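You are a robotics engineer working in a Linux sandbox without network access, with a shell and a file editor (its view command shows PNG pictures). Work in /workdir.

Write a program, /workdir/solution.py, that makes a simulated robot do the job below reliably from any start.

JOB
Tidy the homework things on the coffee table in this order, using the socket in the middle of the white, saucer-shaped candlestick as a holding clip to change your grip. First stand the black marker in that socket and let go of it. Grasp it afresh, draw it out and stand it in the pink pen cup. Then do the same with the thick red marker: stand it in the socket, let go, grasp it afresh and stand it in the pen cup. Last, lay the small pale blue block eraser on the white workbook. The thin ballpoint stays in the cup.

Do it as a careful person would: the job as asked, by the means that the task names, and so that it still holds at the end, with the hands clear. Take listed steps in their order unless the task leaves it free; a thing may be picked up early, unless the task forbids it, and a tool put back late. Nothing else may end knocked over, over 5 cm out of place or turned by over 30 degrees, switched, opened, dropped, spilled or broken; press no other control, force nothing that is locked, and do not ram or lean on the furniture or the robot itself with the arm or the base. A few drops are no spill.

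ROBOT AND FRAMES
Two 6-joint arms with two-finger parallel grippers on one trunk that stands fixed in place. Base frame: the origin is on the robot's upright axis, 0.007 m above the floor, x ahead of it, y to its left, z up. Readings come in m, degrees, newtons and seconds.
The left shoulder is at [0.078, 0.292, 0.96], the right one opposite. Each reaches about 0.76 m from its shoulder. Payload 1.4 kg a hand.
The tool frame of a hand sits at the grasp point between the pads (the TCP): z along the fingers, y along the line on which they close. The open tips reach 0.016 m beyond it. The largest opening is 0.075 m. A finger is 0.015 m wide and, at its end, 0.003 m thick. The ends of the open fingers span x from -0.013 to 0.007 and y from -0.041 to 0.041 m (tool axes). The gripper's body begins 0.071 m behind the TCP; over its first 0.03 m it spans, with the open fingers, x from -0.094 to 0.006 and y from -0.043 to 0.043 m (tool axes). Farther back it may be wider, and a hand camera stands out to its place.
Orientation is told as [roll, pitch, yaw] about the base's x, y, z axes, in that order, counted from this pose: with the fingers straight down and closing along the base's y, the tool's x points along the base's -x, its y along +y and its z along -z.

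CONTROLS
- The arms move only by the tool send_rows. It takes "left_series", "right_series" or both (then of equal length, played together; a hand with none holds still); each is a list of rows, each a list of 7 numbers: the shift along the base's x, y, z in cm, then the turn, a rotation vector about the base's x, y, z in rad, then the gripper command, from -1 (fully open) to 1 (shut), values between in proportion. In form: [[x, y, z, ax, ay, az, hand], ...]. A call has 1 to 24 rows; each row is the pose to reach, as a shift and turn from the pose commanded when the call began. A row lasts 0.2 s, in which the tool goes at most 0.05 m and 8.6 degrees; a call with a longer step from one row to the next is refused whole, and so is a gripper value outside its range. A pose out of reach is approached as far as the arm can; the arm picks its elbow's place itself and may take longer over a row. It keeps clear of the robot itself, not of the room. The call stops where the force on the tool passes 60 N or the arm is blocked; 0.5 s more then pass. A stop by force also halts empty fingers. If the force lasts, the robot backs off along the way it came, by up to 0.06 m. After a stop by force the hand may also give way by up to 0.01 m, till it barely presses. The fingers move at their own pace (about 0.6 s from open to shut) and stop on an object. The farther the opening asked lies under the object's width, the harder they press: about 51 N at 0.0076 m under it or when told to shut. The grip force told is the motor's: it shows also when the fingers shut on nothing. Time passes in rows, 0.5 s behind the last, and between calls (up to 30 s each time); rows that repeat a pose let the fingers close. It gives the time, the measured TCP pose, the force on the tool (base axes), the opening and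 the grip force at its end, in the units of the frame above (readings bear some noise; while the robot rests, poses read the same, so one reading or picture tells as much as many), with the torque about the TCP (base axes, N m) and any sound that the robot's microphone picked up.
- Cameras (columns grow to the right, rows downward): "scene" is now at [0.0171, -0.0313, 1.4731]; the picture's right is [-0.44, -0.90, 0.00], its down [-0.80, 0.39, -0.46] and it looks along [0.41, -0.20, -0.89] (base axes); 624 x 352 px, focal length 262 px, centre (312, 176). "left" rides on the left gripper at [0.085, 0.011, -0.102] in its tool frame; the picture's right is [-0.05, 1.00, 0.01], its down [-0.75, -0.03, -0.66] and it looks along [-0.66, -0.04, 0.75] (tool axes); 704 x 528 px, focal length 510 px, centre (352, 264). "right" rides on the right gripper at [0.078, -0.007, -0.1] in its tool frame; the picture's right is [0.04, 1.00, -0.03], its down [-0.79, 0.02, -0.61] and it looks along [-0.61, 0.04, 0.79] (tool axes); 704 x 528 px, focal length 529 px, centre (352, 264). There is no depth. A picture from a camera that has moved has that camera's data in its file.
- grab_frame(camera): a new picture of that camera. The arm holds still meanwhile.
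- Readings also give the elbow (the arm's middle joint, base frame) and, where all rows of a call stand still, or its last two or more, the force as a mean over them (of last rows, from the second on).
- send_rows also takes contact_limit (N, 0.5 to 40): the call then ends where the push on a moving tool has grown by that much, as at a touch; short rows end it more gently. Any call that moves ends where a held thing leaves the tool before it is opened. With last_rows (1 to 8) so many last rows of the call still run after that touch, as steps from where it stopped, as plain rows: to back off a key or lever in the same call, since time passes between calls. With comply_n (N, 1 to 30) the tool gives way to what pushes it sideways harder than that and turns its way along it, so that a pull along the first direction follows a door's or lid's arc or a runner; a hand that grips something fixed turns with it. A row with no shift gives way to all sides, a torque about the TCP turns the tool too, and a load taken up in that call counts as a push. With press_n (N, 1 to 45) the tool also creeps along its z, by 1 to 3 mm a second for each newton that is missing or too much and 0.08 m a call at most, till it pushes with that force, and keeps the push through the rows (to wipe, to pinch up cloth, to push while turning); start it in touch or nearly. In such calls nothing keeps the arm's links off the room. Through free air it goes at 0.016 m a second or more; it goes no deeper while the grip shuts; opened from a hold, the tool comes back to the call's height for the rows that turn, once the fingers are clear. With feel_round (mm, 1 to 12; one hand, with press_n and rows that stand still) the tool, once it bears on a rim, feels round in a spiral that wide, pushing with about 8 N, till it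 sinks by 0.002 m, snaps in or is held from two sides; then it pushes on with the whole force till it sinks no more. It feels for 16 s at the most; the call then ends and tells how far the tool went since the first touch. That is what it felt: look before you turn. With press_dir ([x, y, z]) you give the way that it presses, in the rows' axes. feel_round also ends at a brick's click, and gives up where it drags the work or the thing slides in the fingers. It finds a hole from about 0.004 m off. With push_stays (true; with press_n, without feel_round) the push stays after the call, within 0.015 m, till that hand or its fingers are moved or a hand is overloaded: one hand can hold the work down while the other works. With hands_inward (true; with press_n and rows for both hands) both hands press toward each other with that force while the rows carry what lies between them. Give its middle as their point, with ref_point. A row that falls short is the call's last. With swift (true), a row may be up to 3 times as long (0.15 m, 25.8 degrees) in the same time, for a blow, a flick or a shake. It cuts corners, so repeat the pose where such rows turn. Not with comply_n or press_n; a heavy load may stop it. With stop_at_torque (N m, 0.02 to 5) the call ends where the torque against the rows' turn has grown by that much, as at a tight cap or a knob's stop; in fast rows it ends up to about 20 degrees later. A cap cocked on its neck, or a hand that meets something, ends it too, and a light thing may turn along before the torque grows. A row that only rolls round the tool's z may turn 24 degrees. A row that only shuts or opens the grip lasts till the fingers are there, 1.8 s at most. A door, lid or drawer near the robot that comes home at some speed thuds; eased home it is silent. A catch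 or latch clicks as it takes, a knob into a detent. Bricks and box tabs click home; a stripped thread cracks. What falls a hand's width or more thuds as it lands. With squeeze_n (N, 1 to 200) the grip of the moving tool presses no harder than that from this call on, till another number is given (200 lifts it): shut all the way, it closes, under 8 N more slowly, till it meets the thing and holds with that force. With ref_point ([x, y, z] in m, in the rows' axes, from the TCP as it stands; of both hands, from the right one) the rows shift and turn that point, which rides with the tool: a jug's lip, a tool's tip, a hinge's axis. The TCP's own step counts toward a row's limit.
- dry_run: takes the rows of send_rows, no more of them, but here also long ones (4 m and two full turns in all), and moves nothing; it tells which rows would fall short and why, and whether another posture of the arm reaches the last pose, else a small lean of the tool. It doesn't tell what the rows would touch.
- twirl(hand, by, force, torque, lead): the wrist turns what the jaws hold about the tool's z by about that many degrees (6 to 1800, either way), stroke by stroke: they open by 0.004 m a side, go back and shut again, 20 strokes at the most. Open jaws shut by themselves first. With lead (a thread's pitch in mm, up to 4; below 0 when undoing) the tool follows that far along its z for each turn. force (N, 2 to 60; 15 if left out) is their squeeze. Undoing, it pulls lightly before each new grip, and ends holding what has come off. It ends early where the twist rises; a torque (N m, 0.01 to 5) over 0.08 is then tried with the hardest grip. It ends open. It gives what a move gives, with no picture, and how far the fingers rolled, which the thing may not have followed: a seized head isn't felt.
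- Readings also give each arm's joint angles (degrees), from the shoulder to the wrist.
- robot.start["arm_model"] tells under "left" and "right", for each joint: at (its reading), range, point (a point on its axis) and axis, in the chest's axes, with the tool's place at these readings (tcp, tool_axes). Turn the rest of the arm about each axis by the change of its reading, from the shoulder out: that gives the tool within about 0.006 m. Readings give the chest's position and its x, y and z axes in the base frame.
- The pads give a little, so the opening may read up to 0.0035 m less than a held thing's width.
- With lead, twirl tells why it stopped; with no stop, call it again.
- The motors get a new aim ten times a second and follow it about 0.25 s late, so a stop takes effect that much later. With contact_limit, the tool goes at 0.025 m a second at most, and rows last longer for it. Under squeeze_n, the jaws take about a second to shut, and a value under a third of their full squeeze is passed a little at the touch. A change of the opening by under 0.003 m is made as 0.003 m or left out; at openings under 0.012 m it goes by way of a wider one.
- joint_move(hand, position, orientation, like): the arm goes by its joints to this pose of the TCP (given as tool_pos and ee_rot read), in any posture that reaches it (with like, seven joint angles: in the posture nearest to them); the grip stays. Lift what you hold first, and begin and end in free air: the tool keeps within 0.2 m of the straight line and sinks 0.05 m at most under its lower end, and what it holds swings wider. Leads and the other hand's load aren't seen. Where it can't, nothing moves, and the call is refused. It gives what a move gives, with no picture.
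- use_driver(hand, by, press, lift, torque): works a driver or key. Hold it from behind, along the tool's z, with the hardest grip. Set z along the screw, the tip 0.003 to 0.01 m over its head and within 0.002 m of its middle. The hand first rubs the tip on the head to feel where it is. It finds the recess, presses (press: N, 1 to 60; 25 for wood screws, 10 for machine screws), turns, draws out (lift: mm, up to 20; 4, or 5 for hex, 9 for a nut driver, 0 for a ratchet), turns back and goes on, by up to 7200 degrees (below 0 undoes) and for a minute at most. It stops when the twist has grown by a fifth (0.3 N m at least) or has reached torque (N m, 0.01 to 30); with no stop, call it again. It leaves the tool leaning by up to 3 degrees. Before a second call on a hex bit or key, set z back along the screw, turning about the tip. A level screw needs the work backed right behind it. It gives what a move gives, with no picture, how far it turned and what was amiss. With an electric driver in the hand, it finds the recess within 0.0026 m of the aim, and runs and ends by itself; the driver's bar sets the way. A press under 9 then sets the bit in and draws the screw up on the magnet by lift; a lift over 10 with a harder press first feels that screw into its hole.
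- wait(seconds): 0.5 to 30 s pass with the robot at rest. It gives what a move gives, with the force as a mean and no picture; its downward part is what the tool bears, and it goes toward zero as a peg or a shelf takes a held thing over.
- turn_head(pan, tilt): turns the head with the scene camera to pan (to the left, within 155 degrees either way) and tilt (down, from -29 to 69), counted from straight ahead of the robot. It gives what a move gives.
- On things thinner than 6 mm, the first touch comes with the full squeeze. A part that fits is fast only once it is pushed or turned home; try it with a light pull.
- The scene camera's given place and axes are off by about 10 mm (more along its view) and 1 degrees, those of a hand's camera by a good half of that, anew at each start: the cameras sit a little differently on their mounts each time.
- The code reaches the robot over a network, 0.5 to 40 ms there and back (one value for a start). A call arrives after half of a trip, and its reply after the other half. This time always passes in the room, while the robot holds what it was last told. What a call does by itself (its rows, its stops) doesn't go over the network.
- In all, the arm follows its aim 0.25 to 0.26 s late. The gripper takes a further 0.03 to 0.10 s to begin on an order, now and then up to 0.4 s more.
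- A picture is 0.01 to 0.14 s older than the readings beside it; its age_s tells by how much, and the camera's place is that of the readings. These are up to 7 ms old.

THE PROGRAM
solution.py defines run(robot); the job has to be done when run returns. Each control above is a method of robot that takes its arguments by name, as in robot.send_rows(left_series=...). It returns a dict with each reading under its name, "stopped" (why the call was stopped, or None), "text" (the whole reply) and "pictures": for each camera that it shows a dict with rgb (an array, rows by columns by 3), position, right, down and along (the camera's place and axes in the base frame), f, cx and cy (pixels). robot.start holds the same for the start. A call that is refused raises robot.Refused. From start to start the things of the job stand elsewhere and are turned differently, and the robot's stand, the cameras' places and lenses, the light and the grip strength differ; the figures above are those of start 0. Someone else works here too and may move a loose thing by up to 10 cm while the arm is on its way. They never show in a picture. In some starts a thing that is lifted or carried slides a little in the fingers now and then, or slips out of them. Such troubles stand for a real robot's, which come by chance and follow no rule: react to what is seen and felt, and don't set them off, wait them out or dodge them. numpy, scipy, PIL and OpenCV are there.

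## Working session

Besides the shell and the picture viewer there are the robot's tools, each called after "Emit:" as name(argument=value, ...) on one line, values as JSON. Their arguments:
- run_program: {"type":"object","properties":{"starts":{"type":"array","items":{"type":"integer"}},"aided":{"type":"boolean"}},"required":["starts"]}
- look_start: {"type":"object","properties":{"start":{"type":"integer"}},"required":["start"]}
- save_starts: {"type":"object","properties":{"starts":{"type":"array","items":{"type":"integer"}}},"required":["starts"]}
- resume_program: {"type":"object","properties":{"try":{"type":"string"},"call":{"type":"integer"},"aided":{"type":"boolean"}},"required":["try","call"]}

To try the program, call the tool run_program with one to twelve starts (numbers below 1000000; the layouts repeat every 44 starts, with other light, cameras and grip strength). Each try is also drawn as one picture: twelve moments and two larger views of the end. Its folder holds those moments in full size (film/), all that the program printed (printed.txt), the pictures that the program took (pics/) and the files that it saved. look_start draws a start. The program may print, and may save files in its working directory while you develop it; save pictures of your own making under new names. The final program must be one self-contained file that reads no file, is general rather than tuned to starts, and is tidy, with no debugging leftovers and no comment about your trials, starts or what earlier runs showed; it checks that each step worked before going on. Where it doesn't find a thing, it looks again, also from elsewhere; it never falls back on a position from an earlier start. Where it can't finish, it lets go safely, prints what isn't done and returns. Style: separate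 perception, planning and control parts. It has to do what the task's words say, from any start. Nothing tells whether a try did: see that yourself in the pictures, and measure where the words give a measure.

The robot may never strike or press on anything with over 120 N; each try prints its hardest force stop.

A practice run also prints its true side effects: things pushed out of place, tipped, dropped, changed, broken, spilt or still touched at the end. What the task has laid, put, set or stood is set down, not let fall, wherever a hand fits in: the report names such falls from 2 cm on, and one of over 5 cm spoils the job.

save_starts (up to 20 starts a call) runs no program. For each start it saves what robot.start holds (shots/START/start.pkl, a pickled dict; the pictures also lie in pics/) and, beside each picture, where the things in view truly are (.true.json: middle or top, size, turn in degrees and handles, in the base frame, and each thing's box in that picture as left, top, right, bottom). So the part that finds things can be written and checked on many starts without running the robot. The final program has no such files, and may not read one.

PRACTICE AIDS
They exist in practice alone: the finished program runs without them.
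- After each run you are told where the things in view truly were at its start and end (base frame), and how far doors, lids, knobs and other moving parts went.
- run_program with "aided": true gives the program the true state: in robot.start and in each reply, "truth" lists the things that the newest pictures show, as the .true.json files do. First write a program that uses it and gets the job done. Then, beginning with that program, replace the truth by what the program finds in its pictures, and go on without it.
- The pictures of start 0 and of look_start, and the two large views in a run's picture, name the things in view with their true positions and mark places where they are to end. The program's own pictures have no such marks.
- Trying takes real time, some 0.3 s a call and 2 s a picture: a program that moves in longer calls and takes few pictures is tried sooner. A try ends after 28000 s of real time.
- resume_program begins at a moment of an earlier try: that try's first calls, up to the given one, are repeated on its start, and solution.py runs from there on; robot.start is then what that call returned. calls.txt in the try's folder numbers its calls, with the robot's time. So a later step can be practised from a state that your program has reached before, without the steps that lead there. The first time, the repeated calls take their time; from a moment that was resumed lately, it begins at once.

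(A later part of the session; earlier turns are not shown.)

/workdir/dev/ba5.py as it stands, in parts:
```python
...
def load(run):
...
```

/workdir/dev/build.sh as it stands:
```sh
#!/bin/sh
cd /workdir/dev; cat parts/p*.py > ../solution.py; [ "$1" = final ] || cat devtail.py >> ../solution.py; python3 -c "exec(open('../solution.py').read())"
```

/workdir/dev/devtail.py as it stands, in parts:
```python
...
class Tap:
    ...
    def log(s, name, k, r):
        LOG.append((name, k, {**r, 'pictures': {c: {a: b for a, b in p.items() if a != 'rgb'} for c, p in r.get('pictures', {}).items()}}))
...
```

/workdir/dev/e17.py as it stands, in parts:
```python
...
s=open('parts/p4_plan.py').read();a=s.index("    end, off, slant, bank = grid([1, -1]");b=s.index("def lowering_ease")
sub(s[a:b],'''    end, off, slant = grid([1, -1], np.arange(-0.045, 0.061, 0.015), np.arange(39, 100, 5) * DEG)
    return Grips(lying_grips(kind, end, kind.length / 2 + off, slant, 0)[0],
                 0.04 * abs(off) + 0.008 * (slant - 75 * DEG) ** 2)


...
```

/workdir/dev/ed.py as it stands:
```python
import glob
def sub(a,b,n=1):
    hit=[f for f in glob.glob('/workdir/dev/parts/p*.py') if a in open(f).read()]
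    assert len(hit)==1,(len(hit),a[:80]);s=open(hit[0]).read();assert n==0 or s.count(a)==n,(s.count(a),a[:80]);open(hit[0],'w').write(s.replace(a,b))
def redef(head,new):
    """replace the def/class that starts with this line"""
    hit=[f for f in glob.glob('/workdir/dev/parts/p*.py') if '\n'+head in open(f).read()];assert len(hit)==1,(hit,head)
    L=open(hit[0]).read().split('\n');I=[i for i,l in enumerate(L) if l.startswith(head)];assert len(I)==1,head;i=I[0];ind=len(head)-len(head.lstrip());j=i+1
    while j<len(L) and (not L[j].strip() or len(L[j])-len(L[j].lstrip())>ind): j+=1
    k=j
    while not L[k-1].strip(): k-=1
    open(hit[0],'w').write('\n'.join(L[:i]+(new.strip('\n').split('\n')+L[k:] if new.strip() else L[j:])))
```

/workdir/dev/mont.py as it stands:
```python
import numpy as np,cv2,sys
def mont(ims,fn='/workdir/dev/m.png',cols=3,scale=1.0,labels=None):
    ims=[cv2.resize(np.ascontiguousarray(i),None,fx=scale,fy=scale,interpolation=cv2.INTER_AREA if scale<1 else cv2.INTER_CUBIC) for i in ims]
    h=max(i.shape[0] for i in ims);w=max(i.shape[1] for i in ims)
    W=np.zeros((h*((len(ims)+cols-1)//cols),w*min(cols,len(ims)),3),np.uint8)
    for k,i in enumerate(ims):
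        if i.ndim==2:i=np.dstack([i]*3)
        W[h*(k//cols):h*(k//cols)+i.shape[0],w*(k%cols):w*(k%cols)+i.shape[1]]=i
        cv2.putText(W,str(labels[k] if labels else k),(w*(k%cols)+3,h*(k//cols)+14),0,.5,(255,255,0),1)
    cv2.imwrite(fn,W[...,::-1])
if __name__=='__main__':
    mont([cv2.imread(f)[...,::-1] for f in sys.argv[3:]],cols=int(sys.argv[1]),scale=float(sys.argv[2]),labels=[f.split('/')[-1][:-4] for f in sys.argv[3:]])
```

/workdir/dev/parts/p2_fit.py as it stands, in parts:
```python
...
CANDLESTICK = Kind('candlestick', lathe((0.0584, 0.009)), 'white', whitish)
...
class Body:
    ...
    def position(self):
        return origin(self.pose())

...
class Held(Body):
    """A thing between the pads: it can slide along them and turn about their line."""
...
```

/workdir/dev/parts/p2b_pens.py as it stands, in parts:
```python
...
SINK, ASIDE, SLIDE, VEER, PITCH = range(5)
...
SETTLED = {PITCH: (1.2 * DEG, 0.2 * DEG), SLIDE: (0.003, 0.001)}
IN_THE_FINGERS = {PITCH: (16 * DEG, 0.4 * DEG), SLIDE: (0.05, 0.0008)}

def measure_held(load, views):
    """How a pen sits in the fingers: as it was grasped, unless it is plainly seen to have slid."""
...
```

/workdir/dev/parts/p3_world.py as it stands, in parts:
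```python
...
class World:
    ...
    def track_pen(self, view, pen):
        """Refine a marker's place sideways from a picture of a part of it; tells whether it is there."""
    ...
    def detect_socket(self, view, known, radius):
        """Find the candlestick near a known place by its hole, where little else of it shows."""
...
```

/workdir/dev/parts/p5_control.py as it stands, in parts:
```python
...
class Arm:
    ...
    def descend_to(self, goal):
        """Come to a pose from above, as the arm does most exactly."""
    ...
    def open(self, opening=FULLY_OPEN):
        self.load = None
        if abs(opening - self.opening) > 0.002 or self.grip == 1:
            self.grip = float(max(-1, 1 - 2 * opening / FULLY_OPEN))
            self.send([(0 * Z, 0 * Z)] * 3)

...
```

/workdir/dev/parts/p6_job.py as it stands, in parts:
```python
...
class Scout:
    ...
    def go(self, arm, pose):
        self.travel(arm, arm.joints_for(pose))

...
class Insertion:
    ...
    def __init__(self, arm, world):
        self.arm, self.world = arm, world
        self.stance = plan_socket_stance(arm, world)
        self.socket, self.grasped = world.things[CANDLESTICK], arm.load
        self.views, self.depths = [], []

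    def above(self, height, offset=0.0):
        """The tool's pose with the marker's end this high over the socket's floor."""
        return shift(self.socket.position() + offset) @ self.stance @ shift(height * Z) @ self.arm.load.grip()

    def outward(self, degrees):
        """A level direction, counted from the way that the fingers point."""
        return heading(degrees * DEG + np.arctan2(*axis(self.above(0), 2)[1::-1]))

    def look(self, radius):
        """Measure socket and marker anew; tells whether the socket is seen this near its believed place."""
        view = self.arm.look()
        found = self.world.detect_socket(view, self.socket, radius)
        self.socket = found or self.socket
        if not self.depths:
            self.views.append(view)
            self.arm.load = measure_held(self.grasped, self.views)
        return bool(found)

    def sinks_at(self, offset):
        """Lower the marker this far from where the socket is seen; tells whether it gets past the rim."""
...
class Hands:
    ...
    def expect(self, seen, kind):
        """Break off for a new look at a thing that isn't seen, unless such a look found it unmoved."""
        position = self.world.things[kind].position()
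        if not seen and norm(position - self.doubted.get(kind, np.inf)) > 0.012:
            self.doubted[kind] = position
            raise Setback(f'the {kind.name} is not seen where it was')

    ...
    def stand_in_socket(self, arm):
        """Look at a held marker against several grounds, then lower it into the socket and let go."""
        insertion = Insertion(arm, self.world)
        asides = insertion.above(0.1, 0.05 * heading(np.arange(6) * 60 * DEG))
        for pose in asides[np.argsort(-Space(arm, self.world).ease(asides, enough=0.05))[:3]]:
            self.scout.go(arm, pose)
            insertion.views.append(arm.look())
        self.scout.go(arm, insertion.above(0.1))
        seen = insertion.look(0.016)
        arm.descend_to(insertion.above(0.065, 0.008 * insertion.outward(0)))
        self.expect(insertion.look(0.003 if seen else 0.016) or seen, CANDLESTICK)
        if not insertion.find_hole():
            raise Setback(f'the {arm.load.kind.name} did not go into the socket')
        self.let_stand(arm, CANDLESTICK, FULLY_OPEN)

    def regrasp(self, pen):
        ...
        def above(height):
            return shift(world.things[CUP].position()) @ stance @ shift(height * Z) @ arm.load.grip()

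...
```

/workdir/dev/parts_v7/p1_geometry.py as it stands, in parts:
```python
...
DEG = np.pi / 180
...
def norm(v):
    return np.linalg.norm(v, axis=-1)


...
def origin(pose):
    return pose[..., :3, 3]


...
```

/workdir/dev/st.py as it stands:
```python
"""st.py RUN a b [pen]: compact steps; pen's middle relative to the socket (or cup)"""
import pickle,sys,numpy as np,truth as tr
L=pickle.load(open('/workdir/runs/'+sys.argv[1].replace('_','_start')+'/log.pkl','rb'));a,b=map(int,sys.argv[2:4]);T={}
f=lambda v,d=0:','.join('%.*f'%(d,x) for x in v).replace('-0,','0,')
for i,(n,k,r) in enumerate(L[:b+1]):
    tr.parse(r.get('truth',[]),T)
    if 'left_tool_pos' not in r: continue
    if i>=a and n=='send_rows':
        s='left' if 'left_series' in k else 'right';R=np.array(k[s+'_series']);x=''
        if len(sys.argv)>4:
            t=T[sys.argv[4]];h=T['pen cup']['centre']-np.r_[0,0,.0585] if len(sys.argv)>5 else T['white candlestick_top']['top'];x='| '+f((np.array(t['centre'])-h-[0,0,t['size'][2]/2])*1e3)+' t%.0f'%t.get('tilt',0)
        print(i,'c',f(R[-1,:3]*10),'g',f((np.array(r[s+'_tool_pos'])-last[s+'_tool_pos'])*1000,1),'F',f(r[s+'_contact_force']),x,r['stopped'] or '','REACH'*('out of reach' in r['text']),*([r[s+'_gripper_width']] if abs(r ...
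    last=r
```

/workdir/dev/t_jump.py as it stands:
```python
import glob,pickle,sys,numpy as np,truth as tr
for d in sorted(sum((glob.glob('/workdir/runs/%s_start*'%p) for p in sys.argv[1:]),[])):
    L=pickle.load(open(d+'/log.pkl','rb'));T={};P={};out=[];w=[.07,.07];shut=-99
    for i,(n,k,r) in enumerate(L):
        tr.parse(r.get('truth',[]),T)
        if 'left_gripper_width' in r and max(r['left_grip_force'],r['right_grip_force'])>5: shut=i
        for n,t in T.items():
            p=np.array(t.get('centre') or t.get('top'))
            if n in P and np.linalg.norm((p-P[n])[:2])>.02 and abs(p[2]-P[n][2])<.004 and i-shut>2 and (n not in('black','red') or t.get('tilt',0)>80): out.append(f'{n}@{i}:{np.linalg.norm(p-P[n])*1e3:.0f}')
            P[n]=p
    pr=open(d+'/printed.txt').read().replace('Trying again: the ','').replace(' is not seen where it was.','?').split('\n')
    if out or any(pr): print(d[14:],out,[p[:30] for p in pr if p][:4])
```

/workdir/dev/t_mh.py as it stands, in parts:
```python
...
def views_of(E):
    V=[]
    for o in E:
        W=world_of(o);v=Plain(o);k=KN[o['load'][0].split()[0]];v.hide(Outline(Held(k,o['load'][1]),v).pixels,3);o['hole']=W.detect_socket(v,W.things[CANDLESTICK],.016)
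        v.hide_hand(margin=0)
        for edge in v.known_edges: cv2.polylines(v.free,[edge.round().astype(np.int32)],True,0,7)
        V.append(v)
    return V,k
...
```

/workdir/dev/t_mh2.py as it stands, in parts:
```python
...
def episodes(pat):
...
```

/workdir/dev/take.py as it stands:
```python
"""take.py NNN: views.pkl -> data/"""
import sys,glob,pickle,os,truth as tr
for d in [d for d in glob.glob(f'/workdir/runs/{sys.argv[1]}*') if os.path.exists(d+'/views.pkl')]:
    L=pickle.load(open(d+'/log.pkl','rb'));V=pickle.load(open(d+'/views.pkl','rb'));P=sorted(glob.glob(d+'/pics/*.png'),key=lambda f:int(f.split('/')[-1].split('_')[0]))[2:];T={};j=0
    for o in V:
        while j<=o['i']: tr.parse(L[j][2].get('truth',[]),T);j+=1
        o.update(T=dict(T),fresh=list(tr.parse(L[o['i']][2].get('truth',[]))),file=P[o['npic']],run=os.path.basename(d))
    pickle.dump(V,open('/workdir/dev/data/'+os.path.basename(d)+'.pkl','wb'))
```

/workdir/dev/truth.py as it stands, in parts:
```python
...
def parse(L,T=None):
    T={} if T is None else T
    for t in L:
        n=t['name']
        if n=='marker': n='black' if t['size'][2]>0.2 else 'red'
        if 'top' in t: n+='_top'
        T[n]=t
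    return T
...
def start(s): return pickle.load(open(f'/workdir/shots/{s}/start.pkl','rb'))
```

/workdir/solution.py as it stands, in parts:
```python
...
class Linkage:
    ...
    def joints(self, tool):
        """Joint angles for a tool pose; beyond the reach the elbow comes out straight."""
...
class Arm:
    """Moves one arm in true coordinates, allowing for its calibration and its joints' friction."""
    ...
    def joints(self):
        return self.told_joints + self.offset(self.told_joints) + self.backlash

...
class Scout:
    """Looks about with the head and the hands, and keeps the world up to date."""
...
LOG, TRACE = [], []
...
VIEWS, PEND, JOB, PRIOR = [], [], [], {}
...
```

```bash
cd /workdir/dev; export OMP_NUM_THREADS=1; cp -r parts parts_v8; python3 take.py 024 | tail -1; cat ../runs/024*/use.txt | tr '\n' ';'; python3 t_jump.py 024; python3 t_tr.py '024*' -.02 .02; grep -c "track_pen.*False" ../runs/024*/trace.txt | grep -v ":0"; for s in 1185 712 1323 1507; do echo $s; python3 ev.py 024_$s; done
```

```text
336 MB 45 s;347 MB 48 s;345 MB 41 s;348 MB 48 s;348 MB 61 s;332 MB 43 s;348 MB 44 s;364 MB 65 s;331 MB 44 s;335 MB 50 s;365 MB 53 s;024_start1185 [] ['red marker did not go down to ']
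024_start1323 ['red@142:46'] ['red marker?']
024_start1507 [] ['black marker?']
024_start712 [] ['candlestick?']
024_start1507 46 black False 0.35 0.36 -0 [0.3 0.5 nan]
29 [0 0 0 0 0 0 0 0]
-0.09 passes now 10 0.03:0 0.05:1 0.08:1 0.12:2
-0.06 passes now 14 0.03:0 0.05:0 0.08:0 0.12:2
-0.03 passes now 17 0.03:1 0.05:2 0.08:2 0.12:4
0.03 passes now 24 0.03:1 0.05:2 0.08:3 0.12:6
0.06 passes now 24 0.03:2 0.05:4 0.08:7 0.12:7
0.09 passes now 24 0.03:5 0.05:5 0.08:5 0.12:7
../runs/024_start1323/trace.txt:2
../runs/024_start1369/trace.txt:1
../runs/024_start1507/trace.txt:1
1185
44 ds(bp cup) 0.77; 51 plan_pick(black)>0.0097 left; 60 td(left 0.0080)>-0.0020; 66 grasp(left black); 77 mh(black:0.00) 0.37 t1; 83 mh(black:0.00) 0.38 t1; 92 td(left lean0)>0.0022; 106 ds(black cs) 0.62 t0; 112 ds(bp cup) 0.78; 112 plan_regrasp(black)>0.0051 left; 119 grasp(left black); 126 mh(black:0.00) 0.47 t4; 129 td(left lean3)>-0.0009; 155 ds(black cup) 0.69 t0; 155 ds(bp cup) 0.69; 157 plan_pick(red)>0.0109 left; 164 td(left 0.0080)>-0.0019; 170 grasp(left red); 181 mh(red:0.00) 0.54 t1; 184 mh(red:0.00) 0.55 t1; 187 mh(red:0.00) 0.54 t0; 196 td(left lean0)>0.0015; 210 ds(red cs) 0.75 t1; 216 ds(black cup) 0.67 t0; 216 ds(bp cup) 0.69; 216 plan_regrasp(red)>0.0014 left; 223 grasp(left red); 230 mh(red:0.00) 0.59 t1; 233 td(left lean0)>-0.0296; 255 ds(black cup) 0.59 t11; 255 ds(bp cup) 0.75; 258 mh(red:0.59) 0.57 t2; 261 td(left lean3)>0.0004; 291 ds(black cup) 0.55 t11; 291 ds(red cup) 0.62 t2; 291 ds(bp cup) 0.61; 301 plan_pick(eraser)>0.0068 right; 310 td(right -0.0010)>inf; 313 grasp(right eraser); 318 td(right)>-0.0011; 332 see_on_paper()>True; 334 withdraw()>True; 
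712
43 ds(bp cup) 0.76; 47 plan_pick(black)>0.0064 left; 56 td(left 0.0080)>-0.0032; 62 grasp(left black); 73 detect_socket(cs:0.00 0.0160)>None; 73 mh(black:0.00) 0.44 t0; 76 detect_socket(cs:0.00 0.0160)>None; 76 mh(black:0.00) 0.43 t1; 87 mh(black:0.43) 0.44 t1; 90 detect_socket(cs:0.00 0.0030)>None; 90 mh(black:0.43) 0.43 t2; 101 td(left lean0)>-0.0011; 115 ds(black cs) 0.63 t0; 122 ds(bp cup) 0.80; 122 plan_regrasp(black)>0.0051 left; 128 grasp(left black); 135 mh(black:0.00) 0.43 t4; 138 td(left lean3)>-0.0019; 164 ds(black cup) 0.71 t14; 164 ds(bp cup) 0.75; 169 plan_pick(red)>-0.0444 left; 169 plan_relay(red)>0.0113 right; 175 td(right 0.0080)>-0.0005; 182 grasp(right red); 186 td(right)>-0.0005; 202 plan_pick(red)>0.0108 left; 211 td(left 0.0080)>-0.0020; 217 grasp(left red); 228 mh(red:0.00) 0.51 t1; 244 td(left lean0)>0.0021; 259 ds(red cs) 0.75 t0; 265 ds(black cup) 0.61 t14; 265 ds(bp cup) 0.78; 265 plan_regrasp(red)>0.0046 left; 272 grasp(left red); 279 mh(red:0.00) 0.49 t3; 282 td(left lean3)>-0.0001; 310 ds(black cup) 0.74 t14; 310 ds(red cup) 0.72 t0; 310 ds(bp cup) 0.75; 317 plan_pick(eraser)>0.0095 right; 324 td(right -0.0010)>inf; 328 grasp(right eraser); 333 td(right)>-0.0016; 347 see_on_paper()>True; 349 withdraw()>True; 
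1323
31 ds(bp cup) 0.76; 35 plan_pick(black)>0.0113 right; 41 td(right 0.0080)>-0.0015; 48 grasp(right black); 59 mh(black:0.00) 0.47 t1; 62 mh(black:0.00) 0.48 t1; 65 mh(black:0.00) 0.48 t0; 74 td(right lean0)>0.0020; 89 ds(black cs) 0.60 t0; 95 ds(bp cup) 0.78; 95 plan_regrasp(black)>0.0112 right; 101 grasp(right black); 108 mh(black:0.00) 0.73 t4; 111 td(right lean3)>0.0015; 138 ds(black cup) 0.72 t0; 138 ds(bp cup) 0.73; 138 advance_marker(red) !! the red is not seen where it was; 140 plan_pick(red)>0.0116 right; 143 track_pen(red)>False; 147 plan_pick(red)>0.0116 right; 153 td(right 0.0080)>-0.0012; 160 grasp(right red); 171 mh(red:0.00) 0.51 t0; 174 mh(red:0.00) 0.51 t1; 177 mh(red:0.00) 0.57 t1; 185 td(right lean0)>0.0029; 200 ds(red cs) 0.71 t0; 206 ds(black cup) 0.69 t0; 206 ds(bp cup) 0.72; 206 plan_regrasp(red)>0.0111 right; 208 track_pen(red)>False; 212 grasp(right red); 220 mh(red:0.00) 0.63 t3; 222 td(right lean3)>0.0019; 251 ds(black cup) 0.59 t0; 251 ds(red cup) 0.66 t3; 251 ds(bp cup) 0.59; 255 plan_pick(eraser)>0.0112 right; 263 td(right -0.0010)>inf; 267 grasp(right eraser); 272 td(right)>-0.0006; 286 see_on_paper()>True; 288 withdraw()>True; 
1507
29 ds(bp cup) 0.80; 29 advance_marker(black) !! the black is not seen where it was; 33 plan_pick(black)>0.0116 left; 39 td(left 0.0080)>-0.0027; 46 track_pen(black)>False; 51 plan_pick(black)>0.0094 left; 57 td(left 0.0080)>-0.0030; 63 grasp(left black); 74 mh(black:0.00) 0.50 t1; 77 mh(black:0.00) 0.48 t1; 80 mh(black:0.00) 0.45 t1; 89 td(left lean0)>0.0005; 103 ds(black cs) 0.61 t0; 109 ds(bp cup) 0.80; 109 plan_regrasp(black)>0.0119 left; 115 grasp(left black); 122 mh(black:0.00) 0.64 t2; 124 td(left lean3)>0.0007; 153 ds(black cup) 0.70 t0; 153 ds(bp cup) 0.61; 155 plan_pick(red)>0.0084 left; 162 td(left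 0.0080)>-0.0009; 169 grasp(left red); 180 mh(red:0.00) 0.60 t4; 183 mh(red:0.00) 0.57 t3; 186 mh(red:0.00) 0.58 t3; 195 td(left lean3)>0.0014; 209 ds(red cs) 0.72 t28; 215 ds(black cup) 0.71 t0; 215 ds(bp cup) 0.68; 215 plan_regrasp(red)>0.0117 left; 222 grasp(left red); 229 mh(red:0.00) 0.61 t2; 231 td(left lean3)>0.0002; 259 ds(black cup) 0.71 t0; 259 ds(red cup) 0.69 t2; 259 ds(bp cup) 0.59; 263 plan_pick(eraser)>0.0074 left; 269 td(left -0.0010)>inf; 273 grasp(left eraser); 278 td(left)>-0.0027; 291 see_on_paper()>True; 293 withdraw()>True; 
```

```bash
cd /workdir/dev; export OMP_NUM_THREADS=1; grep -l "slipped" ../runs/0*/printed.txt; python3 ev.py 023_61 100 200;  python3 st.py 023_61 128 150 black | cut -c1-150; cat inj1.py
```

```text
../runs/012_start2/printed.txt
../runs/014_start7/printed.txt
../runs/016_start17/printed.txt
../runs/019_start35/printed.txt
../runs/022_start576/printed.txt
../runs/023_start61/printed.txt
115 plan_pick(black)>0.0081 left; 123 td(left 0.0080)>-0.0020; 129 grasp(left black); 140 mh(black:0.00) 0.33 t20; 143 detect_socket(cs:0.00 0.0030)>None; 143 mh(black:0.00) 0.32 t13; 146 detect_socket(cs:0.00 0.0030)>None; 146 mh(black:0.00) 0.31 t13; 155 td(left lean0)>-0.0174; 161 td(left lean0)>0.0118; 184 td(left lean0)>0.0112; 
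128 c -1,1,-3 g 0.7,-1.2,-0.5 F -2,3,7 | -103,-252,-93 t83  
129 c 0,0,4 g 0.3,-0.3,0.4 F 1,0,2 | -103,-252,-93 t83  
130 c 0,0,0 g 0.2,0.0,-0.1 F 2,-1,1 | -101,-251,-92 t84   0.0137
131 c 10,-6,61 g -0.2,8.3,47.0 F 1,-2,-6 | -107,-243,-59 t69  
132 c 159,222,210 g 162.5,214.3,220.4 F -3,-1,2 | 37,-11,134 t23  
133 c 2,48,-26 g 2.7,48.3,-26.8 F -8,-3,5 | 22,37,108 t19  
135 c -44,3,6 g -49.7,4.6,0.2 F 4,0,-3 | -21,41,107 t20  
137 c -27,-50,1 g -27.1,-48.3,0.0 F 2,1,-3 | -48,-3,105 t20  
139 c 48,6,-8 g 53.4,2.9,1.6 F -4,0,2 | 3,-3,108 t20  
141 c 1,9,-30 g 1.8,7.8,-29.1 F 1,-1,2 | 5,12,76 t13  
142 c 2,1,-5 g 0.3,1.0,-5.7 F -3,-1,3 | 5,13,72 t13  
144 c -4,-13,-12 g -2.9,-10.9,-12.4 F -4,0,3 | 3,5,58 t13  
145 c 1,5,-7 g 1.0,2.5,-7.5 F -3,0,3 | 3,5,50 t13  
147 c -1,0,-6 g -0.8,0.8,-5.5 F -2,-1,2 | 1,6,45 t13  
148 c 1,0,-2 g 0.1,-0.2,-1.8 F -3,0,3 | 1,6,43 t13  
149 c 0,0,-3 g 1.2,-0.2,-3.7 F -3,-1,4 | 2,6,39 t13  
150 c 0,0,-3 g 0.6,-0.2,-2.8 F -3,1,2 | 2,6,37 t13  

_aim = Hands.aim_at_socket
_n = [0]
def _bad(s, arm):
    goal, way = _aim(s, arm); _n[0] += 1
    a = np.random.default_rng(int(abs(goal[0, 3]) * 1e6)).uniform(0, 6.3)
    off = 0.0065 * heading(a) + (0.013 * -Z if _n[0] == 2 and a > 4.2 else 0) 
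    if off[2]: off[:2] = 0
    TRACE.append('%3d INJECT %s ahead %.0f' % (len(LOG) - 1, (off * 1e3).round(1), np.degrees(np.arctan2(goal[1, 2], goal[0, 2]))))
    goal = shift(off) @ goal
    arm.descend_to(shift(-(0.038 - off[2]) * way) @ goal)
    return goal, way
Hands.aim_at_socket = _bad
Job.advance_eraser = lambda s: True
```

```bash
cd /workdir/dev; export OMP_NUM_THREADS=1; cat > t_slip.py <<'EOF'
import glob,pickle,sys,numpy as np,truth as tr
for d in sorted(glob.glob('/workdir/runs/%s_start*'%sys.argv[1])):
    try:
        if 'slipped' not in open(d+'/printed.txt').read(): continue
        L=pickle.load(open(d+'/log.pkl','rb'))
    except OSError: continue
    T={};w=.07;P=None
    for i,(n,k,r) in enumerate(L):
        P=dict(T);tr.parse(r.get('truth',[]),T)
        if 'left_gripper_width' not in r: continue
        v=min(r['left_gripper_width'],r['right_gripper_width'])
        if v<.006<w:
            cs=np.array(T['white candlestick_top']['top']);cup=np.array(T['pen cup']['centre'])
            m=max([m for m in('black','red','eraser') if m in P],key=lambda m:np.linalg.norm(np.subtract(T[m]['centre'],P[m]['centre'])))
            f=lambda t:'%s t%d'%(((np.array(t['centre'])-cs)*1e3).round(),t.get('tilt',0))
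            print(d[14:],i,m,f(P[m]),'->',f(T[m]),'cup',((cup-cs)*1e3).round()[:2],(r['stopped'] or '')[:50])
        w=v
EOF
python3 t_slip.py '0*'
cat > e27.py <<'EOF'
from ed import *
sub('''            insertion.views.append(arm.look())
        self.scout.go(arm, insertion.above(0.1))
        seen = insertion.look(0.016)
        arm.descend_to(insertion.above(0.065, 0.008 * insertion.outward(0)))
        self.expect(insertion.look(0.003 if seen else 0.016) or seen, CANDLESTICK)
''','''            insertion.look(0.016)
        self.scout.go(arm, insertion.above(0.1))
        insertion.look(0.008)
        arm.descend_to(insertion.above(0.065, 0.008 * insertion.outward(0)))
        insertion.look(0.003)
        self.expect(insertion.socket_seen, CANDLESTICK)
''')
redef('    def look(self, radius)','''
    def look(self, radius):
        """Measure socket and marker anew; once seen, the socket is looked for within this radius."""
        view = self.arm.look()
        found = self.world.detect_socket(view, self.socket, radius if self.socket_seen else 0.016)
        if found:
            self.socket, self.socket_seen = found, True
        if not self.depths:
            self.views.append(view)
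            self.arm.load = measure_held(self.grasped, self.views)
''')
sub("        self.views, self.depths = [], []\n","        self.socket_seen, self.views, self.depths = False, [], []\n")
sub("IN_THE_FINGERS = {PITCH: (16 * DEG","IN_THE_FINGERS = {PITCH: (24 * DEG")
EOF
python3 e27.py
cat > t_mh3.py <<'EOF'
from lib import *
from t_mh import views_of
from t_mh2 import episodes
for E in episodes(sys.argv[1]):
    V,k=views_of(E);H=E[0]['prior'][0];out=[]
    for n in(1,2,3,len(V)):
        b=measure_held(Held(k,H),V[:n]);e=b.error.value;out.append((b.score,b.end_clearness,e[2]*1e3,e[4]/DEG))
    S=np.array([(o['hole'].position()-origin(o['things']['candlestick'][0]))[:2]*1e3 if o['hole'] else [np.nan]*2 for o in E])
    A=np.array(out);odd=abs(A[:,2]).max()>6 or abs(A[:,3]).max()>2
    print(E[0]['run'][1:3]+'_'+E[0]['run'][9:],k.name[0],E[0]['i'],*['%.2f e%.1f %.0f %.1f|'%o for o in out]*odd,*['%.0f,%.0f'%tuple(s) if s[0]==s[0] else '-' for s in S])
EOF
sed -i "s/\]\*odd/]*int(odd)/" t_mh3.py; python3 t_mh3.py '023*' > /tmp/a.txt & python3 t_mh3.py '024*' > /tmp/b.txt; wait; cat /tmp/a.txt /tmp/b.txt | sed 's/-0/0/g'
```

```text
012_start2 496 black [-137. -229.    2.] t90 -> [-143. -234.    2.] t90 cup [  24. -195.] stopped in row 6 (right hand): the held thing left
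014_start7 161 red [-150. -243.    2.] t90 -> [-149. -238.    2.] t90 cup [  13. -179.] 
014_start7 180 black [-143. -210.   56.] t90 -> [ -63. -218.    9.] t95 cup [  13. -179.] stopped in row 20 (right hand): the held thing lef
014_start7 351 red [ -76. -254.   58.] t90 -> [ -86. -171.    2.] t90 cup [  15. -183.] stopped in row 7 (left hand): the held thing left 
016_start17 89 black [ -84. -208.    3.] t90 -> [ -91. -201.    3.] t90 cup [  11. -135.] stopped in row 5 (left hand): the held thing left 
016_start17 232 red [ -82. -246.    3.] t90 -> [ -82. -234.    3.] t90 cup [  13. -133.] stopped in row 6 (left hand): the held thing left 
019_start35 739 red [ -83. -205.   49.] t89 -> [-123. -236.    2.] t90 cup [-134.  -17.] stopped in row 5 (left hand): the held thing left 
022_start576 68 black [-131. -234.   51.] t90 -> [-127. -228.    2.] t90 cup [  28. -159.] stopped in row 4 (left hand): the held thing left 
023_start61 93 black [ -58. -204.   50.] t89 -> [-104. -252.   14.] t83 cup [  11. -135.] stopped in row 9 (left hand): the held thing left 
23_1001 b 56 - - 1,1 -1,2 -1,3 -1,3
23_1001 r 159 - 1,1 1,1 -1,4 -1,3 0,2
23_1047 b 67 0,0 0,0 - -1,3 0,3 -1,3
23_1047 r 169 -1,0 0,0 0,0 -1,2 -1,1 0,1
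23_1093 b 67 0,1 - 0,1 -1,3 -1,3 -1,3
23_1093 r 170 0,0 0,0 -1,0 -1,2 -1,1 -1,1
23_1139 b 65 -1,0 0,0 0,-1 -1,0 0,1 -1,0
23_1139 r 222 0,-2 0,-2 1,-2 0,-1 1,-1 0,0
23_1185 b 79 0.50 e0.8 0 -5.6| 0.51 e0.7 6 0.9| 0.42 e0.6 1 0.8| 0.38 e0.6 0 0.2| 0,-2 0,0 1,-1 1,0 0,0 0,0
23_1185 r 180 0,2 -1,2 0,3 -1,3 0,3 -1,2
23_1277 b 99 1,0 0,0 0,1 -1,2 0,1 0,0
23_1277 r 242 -1,-1 -2,-1 -1,-1 -2,-1 -2,-1 -1,-1
23_41 b 68 0.41 e0.8 -13 -4.1| 0.33 e0.7 -5 -4.8| 0.31 e0.8 -5 -5.0| 0.27 e0.6 3 0.8| 0,-1 0,0 0,-1 0,0 0,-1 0,0
23_41 r 478 1,0 1,0 2,0 1,0 1,-1 1,0
23_61 b 134 0.44 e0.6 2 7.7| 0.41 e0.6 0 7.4| 0.34 e0.6 -1 7.2| 0.31 e0.5 0 7.0| - -3,0 -3,-1 -1,2 - -
23_61 r 356 -3,2 -1,1 -3,2 -3,-1 -5,1 -5,1
23_621 b 72 1,0 - 0,-1 1,-1 0,-2 0,-2
23_621 r 176 0,1 1,0 - 0,0 0,0 -1,-1
23_712 b 66 -1,-2 0,0 -2,-1 - 0,0 -1,0
23_712 r 206 0,0 2,1 2,1 1,0 1,1 1,1
23_943 b 68 0.41 e0.6 -15 -6.2| 0.37 e0.6 -14 -7.2| 0.24 e0.0 2 0.2| 0.25 e0.0 1 0.4| - - - - -
23_943 b 131 0.64 e0.6 4 2.4| 0.55 e0.7 0 0.4| 0.51 e0.8 2 0.8| 0.50 e0.7 1 0.6| - - - - -
23_943 r 281 -1,2 -1,2 - -1,5 -1,3 -
24_1185 b 71 0,0 1,0 -1,0 0,1 -1,0 0,0
24_1185 r 175 0,1 0,1 0,1 -1,0 0,0 -1,0
24_1231 b 67 -2,-1 -1,2 -1,1 -2,-1 -2,-1 -3,-2
24_1231 r 170 1,1 1,0 0,0 - 0,-2 0,-3
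24_1323 b 53 1,1 1,1 1,0 0,2 1,1 0,2
24_1323 r 165 0,0 0,0 0,0 0,0 -1,0 -1,0
24_1369 b 68 0,1 0,1 0,0 -1,2 -2,3 1,1
24_1369 r 170 1,-1 1,-2 2,-1 - 0,-1 0,-1
24_1415 b 114 0,0 1,0 1,0 1,-1 1,-1 1,-1
24_1415 r 258 0,0 -2,-1 -2,0 -1,0 -2,0 -2,0
24_1461 b 71 1,0 0,1 -1,1 -1,1 0,1 0,0
24_1461 r 177 1,-3 1,-1 0,-1 2,-3 1,-1 1,-2
24_1507 b 68 0,0 0,0 0,0 -1,2 -3,2 -2,2
24_1507 r 174 -1,2 2,0 2,0 1,0 1,0 1,0
24_1553 b 108 -1,-1 -3,0 -1,0 -6,0 -5,-1 -5,-1
24_1553 r 272 -1,-1 0,-1 -3,1 0,0 -2,-2 0,-2
24_41 b 69 0,-1 0,-1 0,-1 0,-1 0,-1 0,-1
24_41 r 174 0,0 0,0 1,0 0,0 0,0 0,0
24_712 b 67 - 0,0 -1,-1 - -
24_712 r 222 -1,0 -1,0 - -1,0 -1,0 -1,0
24_943 b 67 - 2,0 2,-1 1,-2 1,-3 0,-3
24_943 r 170 2,-1 0,0 3,-1 3,-1 2,-1 2,-2
```

```bash
cd /workdir/dev; export OMP_NUM_THREADS=1; cat > inj2.py <<'EOF'

_send, _go = Arm.send, Scout.travel
_S = dict(rng=None, load=None, armed=False, n=0)
def _travel(s, arm, joints):
    if _S['rng'] is None: _S['rng'] = np.random.default_rng(int(abs(joints[0]) * 1e6) + int(s.robot.start['pictures']['scene']['rgb'].sum()))
    if arm.load and PRIOR[arm.side][1] != _S['load']:
        _S['load'] = PRIOR[arm.side][1]; _S['armed'] = _S['n'] < 2 and _S['rng'].uniform() < 0.42
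    return _go(s, arm, joints)
def _slip(s, changes):
    changes = list(changes)
    if _S['armed'] and s.load and len(changes) > 5:
        _S['armed'] = False; _S['n'] += 1; k = int(_S['rng'].integers(3, min(11, len(changes))))
        TRACE.append('%3d INJECT %s row %d' % (len(LOG) - 1, s.load.kind.name, k))
        rows = [[*map(float, np.r_[100 * m, t]), 1.0 if i < k - 1 else -0.2] for i, (m, t) in enumerate(changes[:k + 1] + [changes[k]] * 2)]
        s.robot.send_rows(**{s.side + '_series': rows})
        changes = [(0 * Z, 0 * Z)] * 4
    return _send(s, changes)
Arm.send, Scout.travel = _slip, _travel
EOF
./build.sh; cat inj2.py >> ../solution.py; python3 -c "exec(open('../solution.py').read())"
```

```text
(no output)
```

Emit:
run_program(starts=[1599,1645,1691,1737,1783,1829,1876,1922,1968,2014,2060], aided=true)

```text
start 1599: the program ran to its end; ended at 687 s after 429 calls; force stops 0; side effects: none; picture: runs/025_start1599/film.png
truly, at the start (base frame, m): marker middle [0.317, 0.121, 0.432], turned -95.0 degrees; white candlestick top [0.475, 0.333, 0.43], turned -5.0 degrees; marker middle [0.311, 0.096, 0.432], turned -95.0 degrees; eraser middle [0.315, 0.303, 0.438], turned 179.0 degrees; workbook middle [0.532, -0.05, 0.431], turned -89.0 degrees; enamel candlestick middle [0.487, 0.332, 0.442], turned -5.0 degrees; ballpoint pen middle [0.502, 0.171, 0.511], turned -95.0 degrees; pen cup middle [0.482, 0.172, 0.487], turned -95.0 degrees; glass middle [0.661, 0.541, 0.489], turned -95.0 degrees; coffee table middle [0.471, 0.193, 0.216], turned -96.0 degrees
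truly, at the end (base frame, m): marker middle [0.482, 0.16, 0.536], turned -172.0 degrees; white candlestick top [0.474, 0.333, 0.43], turned -5.0 degrees; marker middle [0.485, 0.184, 0.521], turned 54.0 degrees; eraser middle [0.511, 0.008, 0.452], turned 81.0 degrees; workbook middle [0.532, -0.05, 0.431], turned -89.0 degrees
Trying again: the black marker slipped out of the fingers.
Trying again: the black marker slipped out of the fingers.
Trying again: the red marker is not seen where it was.
Trying again: the eraser is not seen where it was.

start 1645: the program ran to its end; ended at 730 s after 404 calls; force stops 0; side effects: none; picture: runs/025_start1645/film.png
truly, at the start (base frame, m): marker middle [0.271, -0.114, 0.433], turned -94.0 degrees; white candlestick top [0.427, 0.103, 0.43], turned -4.0 degrees; marker middle [0.266, -0.138, 0.433], turned -94.0 degrees; eraser middle [0.29, -0.008, 0.438], turned -13.0 degrees; workbook middle [0.465, -0.359, 0.432], turned 18.0 degrees; ballpoint pen middle [0.419, -0.027, 0.512], turned 72.0 degrees; pen cup middle [0.438, -0.032, 0.488], turned 72.0 degrees; enamel candlestick middle [0.44, 0.102, 0.443], turned -4.0 degrees; coffee table middle [0.426, -0.037, 0.214], turned -95.0 degrees; glass middle [0.612, 0.318, 0.49], turned -94.0 degrees
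truly, at the end (base frame, m): marker middle [0.424, -0.005, 0.536], turned 7.0 degrees; white candlestick top [0.426, 0.101, 0.43], turned -4.0 degrees; pen cup top [0.439, -0.031, 0.429], turned 72.0 degrees; marker middle [0.446, -0.022, 0.522], turned 157.0 degrees; eraser middle [0.464, -0.358, 0.452], turned -52.0 degrees; workbook middle [0.465, -0.359, 0.432], turned 18.0 degrees
Trying again: the black marker is not seen where it was.
Trying again: the black marker slipped out of the fingers.
Trying again: the black marker slipped out of the fingers.
Trying again: the black marker is not seen where it was.

start 1691: the program ran to its end; ended at 700 s after 400 calls; force stops 0; side effects: none; picture: runs/025_start1691/film.png
truly, at the start (base frame, m): marker middle [0.284, 0.011, 0.451], turned -89.0 degrees; white candlestick top [0.434, 0.292, 0.449], turned 1.0 degrees; marker middle [0.278, 0.08, 0.451], turned -89.0 degrees; eraser middle [0.268, 0.136, 0.456], turned -25.0 degrees; workbook middle [0.406, -0.169, 0.451], turned -159.0 degrees; ballpoint pen middle [0.477, 0.133, 0.531], turned -90.0 degrees; pen cup middle [0.457, 0.132, 0.507], turned -89.0 degrees; enamel candlestick middle [0.446, 0.292, 0.461], turned 1.0 degrees; coffee table middle [0.445, 0.152, 0.223], turned -91.0 degrees; glass middle [0.607, 0.539, 0.509], turned -89.0 degrees
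truly, at the end (base frame, m): marker middle [0.48, 0.125, 0.549], turned 166.0 degrees; white candlestick top [0.434, 0.293, 0.449], turned 1.0 degrees; marker middle [0.456, 0.143, 0.54], turned -156.0 degrees; eraser middle [0.399, -0.148, 0.47], turned 12.0 degrees; workbook middle [0.407, -0.171, 0.451], turned -159.0 degrees; glass middle [0.607, 0.539, 0.509], turned -89.0 degrees
Trying again: the black marker is not seen where it was.
Trying again: the red marker slipped out of the fingers.

start 1737: the program ran to its end; ended at 731 s after 449 calls; force stops 0; side effects: none; picture: runs/025_start1737/film.png
truly, at the start (base frame, m): marker middle [0.269, 0.027, 0.419], turned -96.0 degrees; white candlestick top [0.433, 0.235, 0.416], turned -6.0 degrees; marker middle [0.263, 0.002, 0.419], turned -96.0 degrees; eraser middle [0.309, 0.122, 0.425], turned -30.0 degrees; workbook middle [0.383, -0.23, 0.418], turned 80.0 degrees; enamel candlestick middle [0.446, 0.234, 0.428], turned -6.0 degrees; ballpoint pen middle [0.455, 0.072, 0.498], turned -97.0 degrees; pen cup middle [0.436, 0.074, 0.474], turned -96.0 degrees; glass middle [0.625, 0.439, 0.476], turned -96.0 degrees; coffee table middle [0.426, 0.095, 0.202], turned -98.0 degrees
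truly, at the end (base frame, m): marker middle [0.432, 0.045, 0.521], turned 107.0 degrees; white candlestick top [0.447, 0.241, 0.416], turned -7.0 degrees; pen cup top [0.436, 0.074, 0.415], turned -96.0 degrees; marker middle [0.432, 0.087, 0.508], turned 36.0 degrees; eraser middle [0.382, -0.228, 0.439], turned 30.0 degrees; workbook middle [0.383, -0.23, 0.418], turned 80.0 degrees
Trying again: the black marker slipped out of the fingers.
Trying again: the black marker slipped out of the fingers.

start 1783: the program ran to its end; ended at 674 s after 410 calls; force stops 0; side effects: none; picture: runs/025_start1783/film.png
truly, at the start (base frame, m): marker middle [0.308, -0.26, 0.435], turned -90.0 degrees; white candlestick top [0.453, -0.03, 0.433], turned 0.0 degrees; marker middle [0.296, -0.237, 0.435], turned -90.0 degrees; eraser middle [0.354, -0.069, 0.441], turned -26.0 degrees; workbook middle [0.431, -0.453, 0.434], turned -173.0 degrees; ballpoint pen middle [0.482, -0.208, 0.514], turned 145.0 degrees; enamel candlestick middle [0.465, -0.03, 0.445], turned 0.0 degrees; pen cup middle [0.492, -0.192, 0.49], turned 146.0 degrees; coffee table middle [0.461, -0.17, 0.211], turned -92.0 degrees
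truly, at the end (base frame, m): marker middle [0.479, -0.171, 0.533], turned -113.0 degrees; white candlestick top [0.456, -0.029, 0.433], turned 0.0 degrees; marker middle [0.488, -0.203, 0.524], turned 38.0 degrees; eraser middle [0.431, -0.455, 0.455], turned -83.0 degrees; workbook middle [0.431, -0.453, 0.434], turned -173.0 degrees
Trying again: the black marker slipped out of the fingers.
Trying again: the right arm has no clear way.
Trying again: the black marker slipped out of the fingers.

start 1829: the program ran to its end; ended at 800 s after 455 calls; force stops 0; side effects: none; picture: runs/025_start1829/film.png
truly, at the start (base frame, m): marker middle [0.321, -0.018, 0.445], turned -90.0 degrees; white candlestick top [0.467, 0.212, 0.443], turned 0.0 degrees; marker middle [0.309, 0.004, 0.445], turned -90.0 degrees; eraser middle [0.337, 0.158, 0.451], turned 106.0 degrees; workbook middle [0.495, -0.254, 0.445], turned -97.0 degrees; ballpoint pen middle [0.507, 0.052, 0.524], turned -91.0 degrees; pen cup middle [0.487, 0.052, 0.5], turned -90.0 degrees; enamel candlestick middle [0.48, 0.212, 0.455], turned 0.0 degrees; coffee table middle [0.475, 0.072, 0.22], turned -92.0 degrees; glass middle [0.643, 0.45, 0.503], turned -90.0 degrees
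truly, at the end (base frame, m): marker middle [0.486, 0.041, 0.549], turned 79.0 degrees; white candlestick top [0.467, 0.212, 0.443], turned 0.0 degrees; pen cup top [0.487, 0.052, 0.442], turned -90.0 degrees; marker middle [0.487, 0.062, 0.534], turned -26.0 degrees; eraser middle [0.495, -0.254, 0.465], turned 14.0 degrees; workbook middle [0.495, -0.254, 0.445], turned -97.0 degrees
Trying again: the black marker slipped out of the fingers.
Trying again: the black marker slipped out of the fingers.
Trying again: the black marker is not seen where it was.

start 1876: the program ran to its end; ended at 685 s after 399 calls; force stops 0; side effects: none; picture: runs/025_start1876/film.png
truly, at the start (base frame, m): marker middle [0.385, -0.025, 0.443], turned -90.0 degrees; white candlestick top [0.531, 0.202, 0.441], turned 0.0 degrees; marker middle [0.373, -0.003, 0.443], turned -90.0 degrees; eraser middle [0.351, 0.045, 0.449], turned 18.0 degrees; workbook middle [0.56, -0.25, 0.443], turned -171.0 degrees; ballpoint pen middle [0.565, 0.023, 0.523], turned -138.0 degrees; pen cup middle [0.551, 0.037, 0.499], turned -137.0 degrees; enamel candlestick middle [0.544, 0.202, 0.453], turned 0.0 degrees; coffee table middle [0.538, 0.062, 0.221], turned -92.0 degrees
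truly, at the end (base frame, m): marker middle [0.544, 0.028, 0.548], turned -123.0 degrees; white candlestick top [0.534, 0.202, 0.441], turned -1.0 degrees; pen cup top [0.552, 0.037, 0.44], turned -137.0 degrees; marker middle [0.552, 0.062, 0.531], turned -62.0 degrees; eraser middle [0.567, -0.248, 0.463], turned -21.0 degrees; workbook middle [0.56, -0.25, 0.443], turned -171.0 degrees; round speaker pairing button middle [0.231, -0.853, 0.482], slid to -0.0 (shut 0.0, open 0.002)
truly, parts that move: round speaker pairing button slides from 0 (shut) to 2 (open) mm: -0 at the start, -0 to -0 on the way, -0 at the end
Trying again: the black marker is not seen where it was.
Trying again: the black marker slipped out of the fingers.
Trying again: the red marker slipped out of the fingers.

start 1922: the program ran to its end; ended at 874 s after 509 calls; force stops 0; side effects: none; picture: runs/025_start1922/film.png
truly, at the start (base frame, m): marker middle [0.303, 0.041, 0.456], turned -95.0 degrees; white candlestick top [0.483, 0.306, 0.454], turned -5.0 degrees; marker middle [0.304, 0.11, 0.456], turned -95.0 degrees; eraser middle [0.322, 0.198, 0.461], turned -143.0 degrees; workbook middle [0.559, -0.122, 0.456], turned 90.0 degrees; ballpoint pen middle [0.509, 0.144, 0.535], turned -96.0 degrees; pen cup middle [0.49, 0.145, 0.511], turned -95.0 degrees; enamel candlestick middle [0.496, 0.305, 0.466], turned -5.0 degrees; coffee table middle [0.479, 0.166, 0.225], turned -96.0 degrees; glass middle [0.683, 0.539, 0.514], turned -95.0 degrees
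truly, at the end (base frame, m): marker middle [0.511, 0.124, 0.559], turned -118.0 degrees; white candlestick top [0.483, 0.306, 0.454], turned -5.0 degrees; marker middle [0.5, 0.167, 0.543], turned 58.0 degrees; eraser middle [0.563, -0.122, 0.475], turned 120.0 degrees; workbook middle [0.56, -0.122, 0.456], turned 89.0 degrees
Trying again: the black marker is not seen where it was.
Trying again: the black marker slipped out of the fingers.
Trying again: the black marker slipped out of the fingers.
Trying again: the candlestick is not seen where it was.
Trying again: the pen cup is not seen where it was.

start 1968: the program ran to its end; ended at 810 s after 454 calls; force stops 0; side effects: none; picture: runs/025_start1968/film.png
truly, at the start (base frame, m): marker middle [0.537, 0.084, 0.447], turned 94.0 degrees; white candlestick top [0.408, -0.157, 0.445], turned -176.0 degrees; pen cup top [0.356, -0.02, 0.444], turned -159.0 degrees; marker middle [0.551, 0.062, 0.447], turned 94.0 degrees; eraser middle [0.566, -0.078, 0.454], turned 132.0 degrees; workbook middle [0.354, 0.33, 0.447], turned -175.0 degrees; ballpoint pen middle [0.363, -0.038, 0.527], turned -160.0 degrees; pen cup middle [0.356, -0.02, 0.503], turned -159.0 degrees; enamel candlestick middle [0.395, -0.158, 0.457], turned -176.0 degrees; coffee table middle [0.39, -0.018, 0.221], turned 92.0 degrees; glass middle [0.249, -0.409, 0.505], turned 94.0 degrees
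truly, at the end (base frame, m): marker middle [0.342, -0.027, 0.551], turned 58.0 degrees; white candlestick top [0.412, -0.152, 0.445], turned -176.0 degrees; pen cup top [0.354, -0.021, 0.444], turned -159.0 degrees; marker middle [0.362, -0.019, 0.536], turned -37.0 degrees; eraser middle [0.353, 0.328, 0.468], turned 155.0 degrees; workbook middle [0.354, 0.33, 0.447], turned -175.0 degrees; glass middle [0.249, -0.409, 0.505], turned 94.0 degrees
Trying again: the black marker slipped out of the fingers.
Trying again: the eraser slipped out of the fingers.

start 2014: the program ran to its end; ended at 736 s after 416 calls; force stops 0; side effects: none; picture: runs/025_start2014/film.png
truly, at the start (base frame, m): marker middle [0.254, 0.019, 0.435], turned -97.0 degrees; white candlestick top [0.422, 0.228, 0.432], turned -7.0 degrees; marker middle [0.248, -0.004, 0.435], turned -97.0 degrees; eraser middle [0.318, 0.21, 0.44], turned 125.0 degrees; workbook middle [0.496, -0.219, 0.434], turned 70.0 degrees; ballpoint pen middle [0.443, 0.065, 0.514], turned -97.0 degrees; enamel candlestick middle [0.434, 0.227, 0.444], turned -7.0 degrees; pen cup middle [0.423, 0.067, 0.49], turned -97.0 degrees; coffee table middle [0.414, 0.088, 0.215], turned -98.0 degrees; glass middle [0.618, 0.436, 0.492], turned -97.0 degrees
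truly, at the end (base frame, m): marker middle [0.415, 0.039, 0.538], turned -111.0 degrees; white candlestick top [0.424, 0.228, 0.432], turned -7.0 degrees; marker middle [0.423, 0.078, 0.524], turned 142.0 degrees; eraser middle [0.491, -0.212, 0.454], turned 20.0 degrees; workbook middle [0.496, -0.219, 0.434], turned 70.0 degrees
Trying again: the red marker slipped out of the fingers.
Trying again: the red marker slipped out of the fingers.

start 2060: the program ran to its end; ended at 1109 s after 602 calls; force stops 0; side effects: none; picture: runs/025_start2060/film.png
truly, at the start (base frame, m): marker middle [0.323, 0.104, 0.44], turned -87.0 degrees; white candlestick top [0.455, 0.343, 0.437], turned 3.0 degrees; marker middle [0.31, 0.126, 0.44], turned -87.0 degrees; eraser middle [0.332, 0.169, 0.445], turned 97.0 degrees; workbook middle [0.554, -0.105, 0.439], turned 4.0 degrees; enamel candlestick middle [0.468, 0.344, 0.45], turned 3.0 degrees; ballpoint pen middle [0.504, 0.186, 0.519], turned -87.0 degrees; pen cup middle [0.485, 0.185, 0.495], turned -87.0 degrees; coffee table middle [0.472, 0.204, 0.213], turned -88.0 degrees; glass middle [0.616, 0.593, 0.497], turned -87.0 degrees
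truly, at the end (base frame, m): marker middle [0.51, 0.17, 0.542], turned 61.0 degrees; white candlestick top [0.461, 0.342, 0.437], turned 5.0 degrees; marker middle [0.482, 0.185, 0.529], turned -69.0 degrees; eraser middle [0.558, -0.104, 0.459], turned 134.0 degrees; workbook middle [0.556, -0.105, 0.439], turned 4.0 degrees
Trying again: the black marker slipped out of the fingers.
Trying again: the black marker slipped out of the fingers.
Trying again: the black marker is not to be found.
Trying again: the black marker is not to be found.
Trying again: the black marker is not to be found.
Trying again: the eraser is not seen where it was.
```

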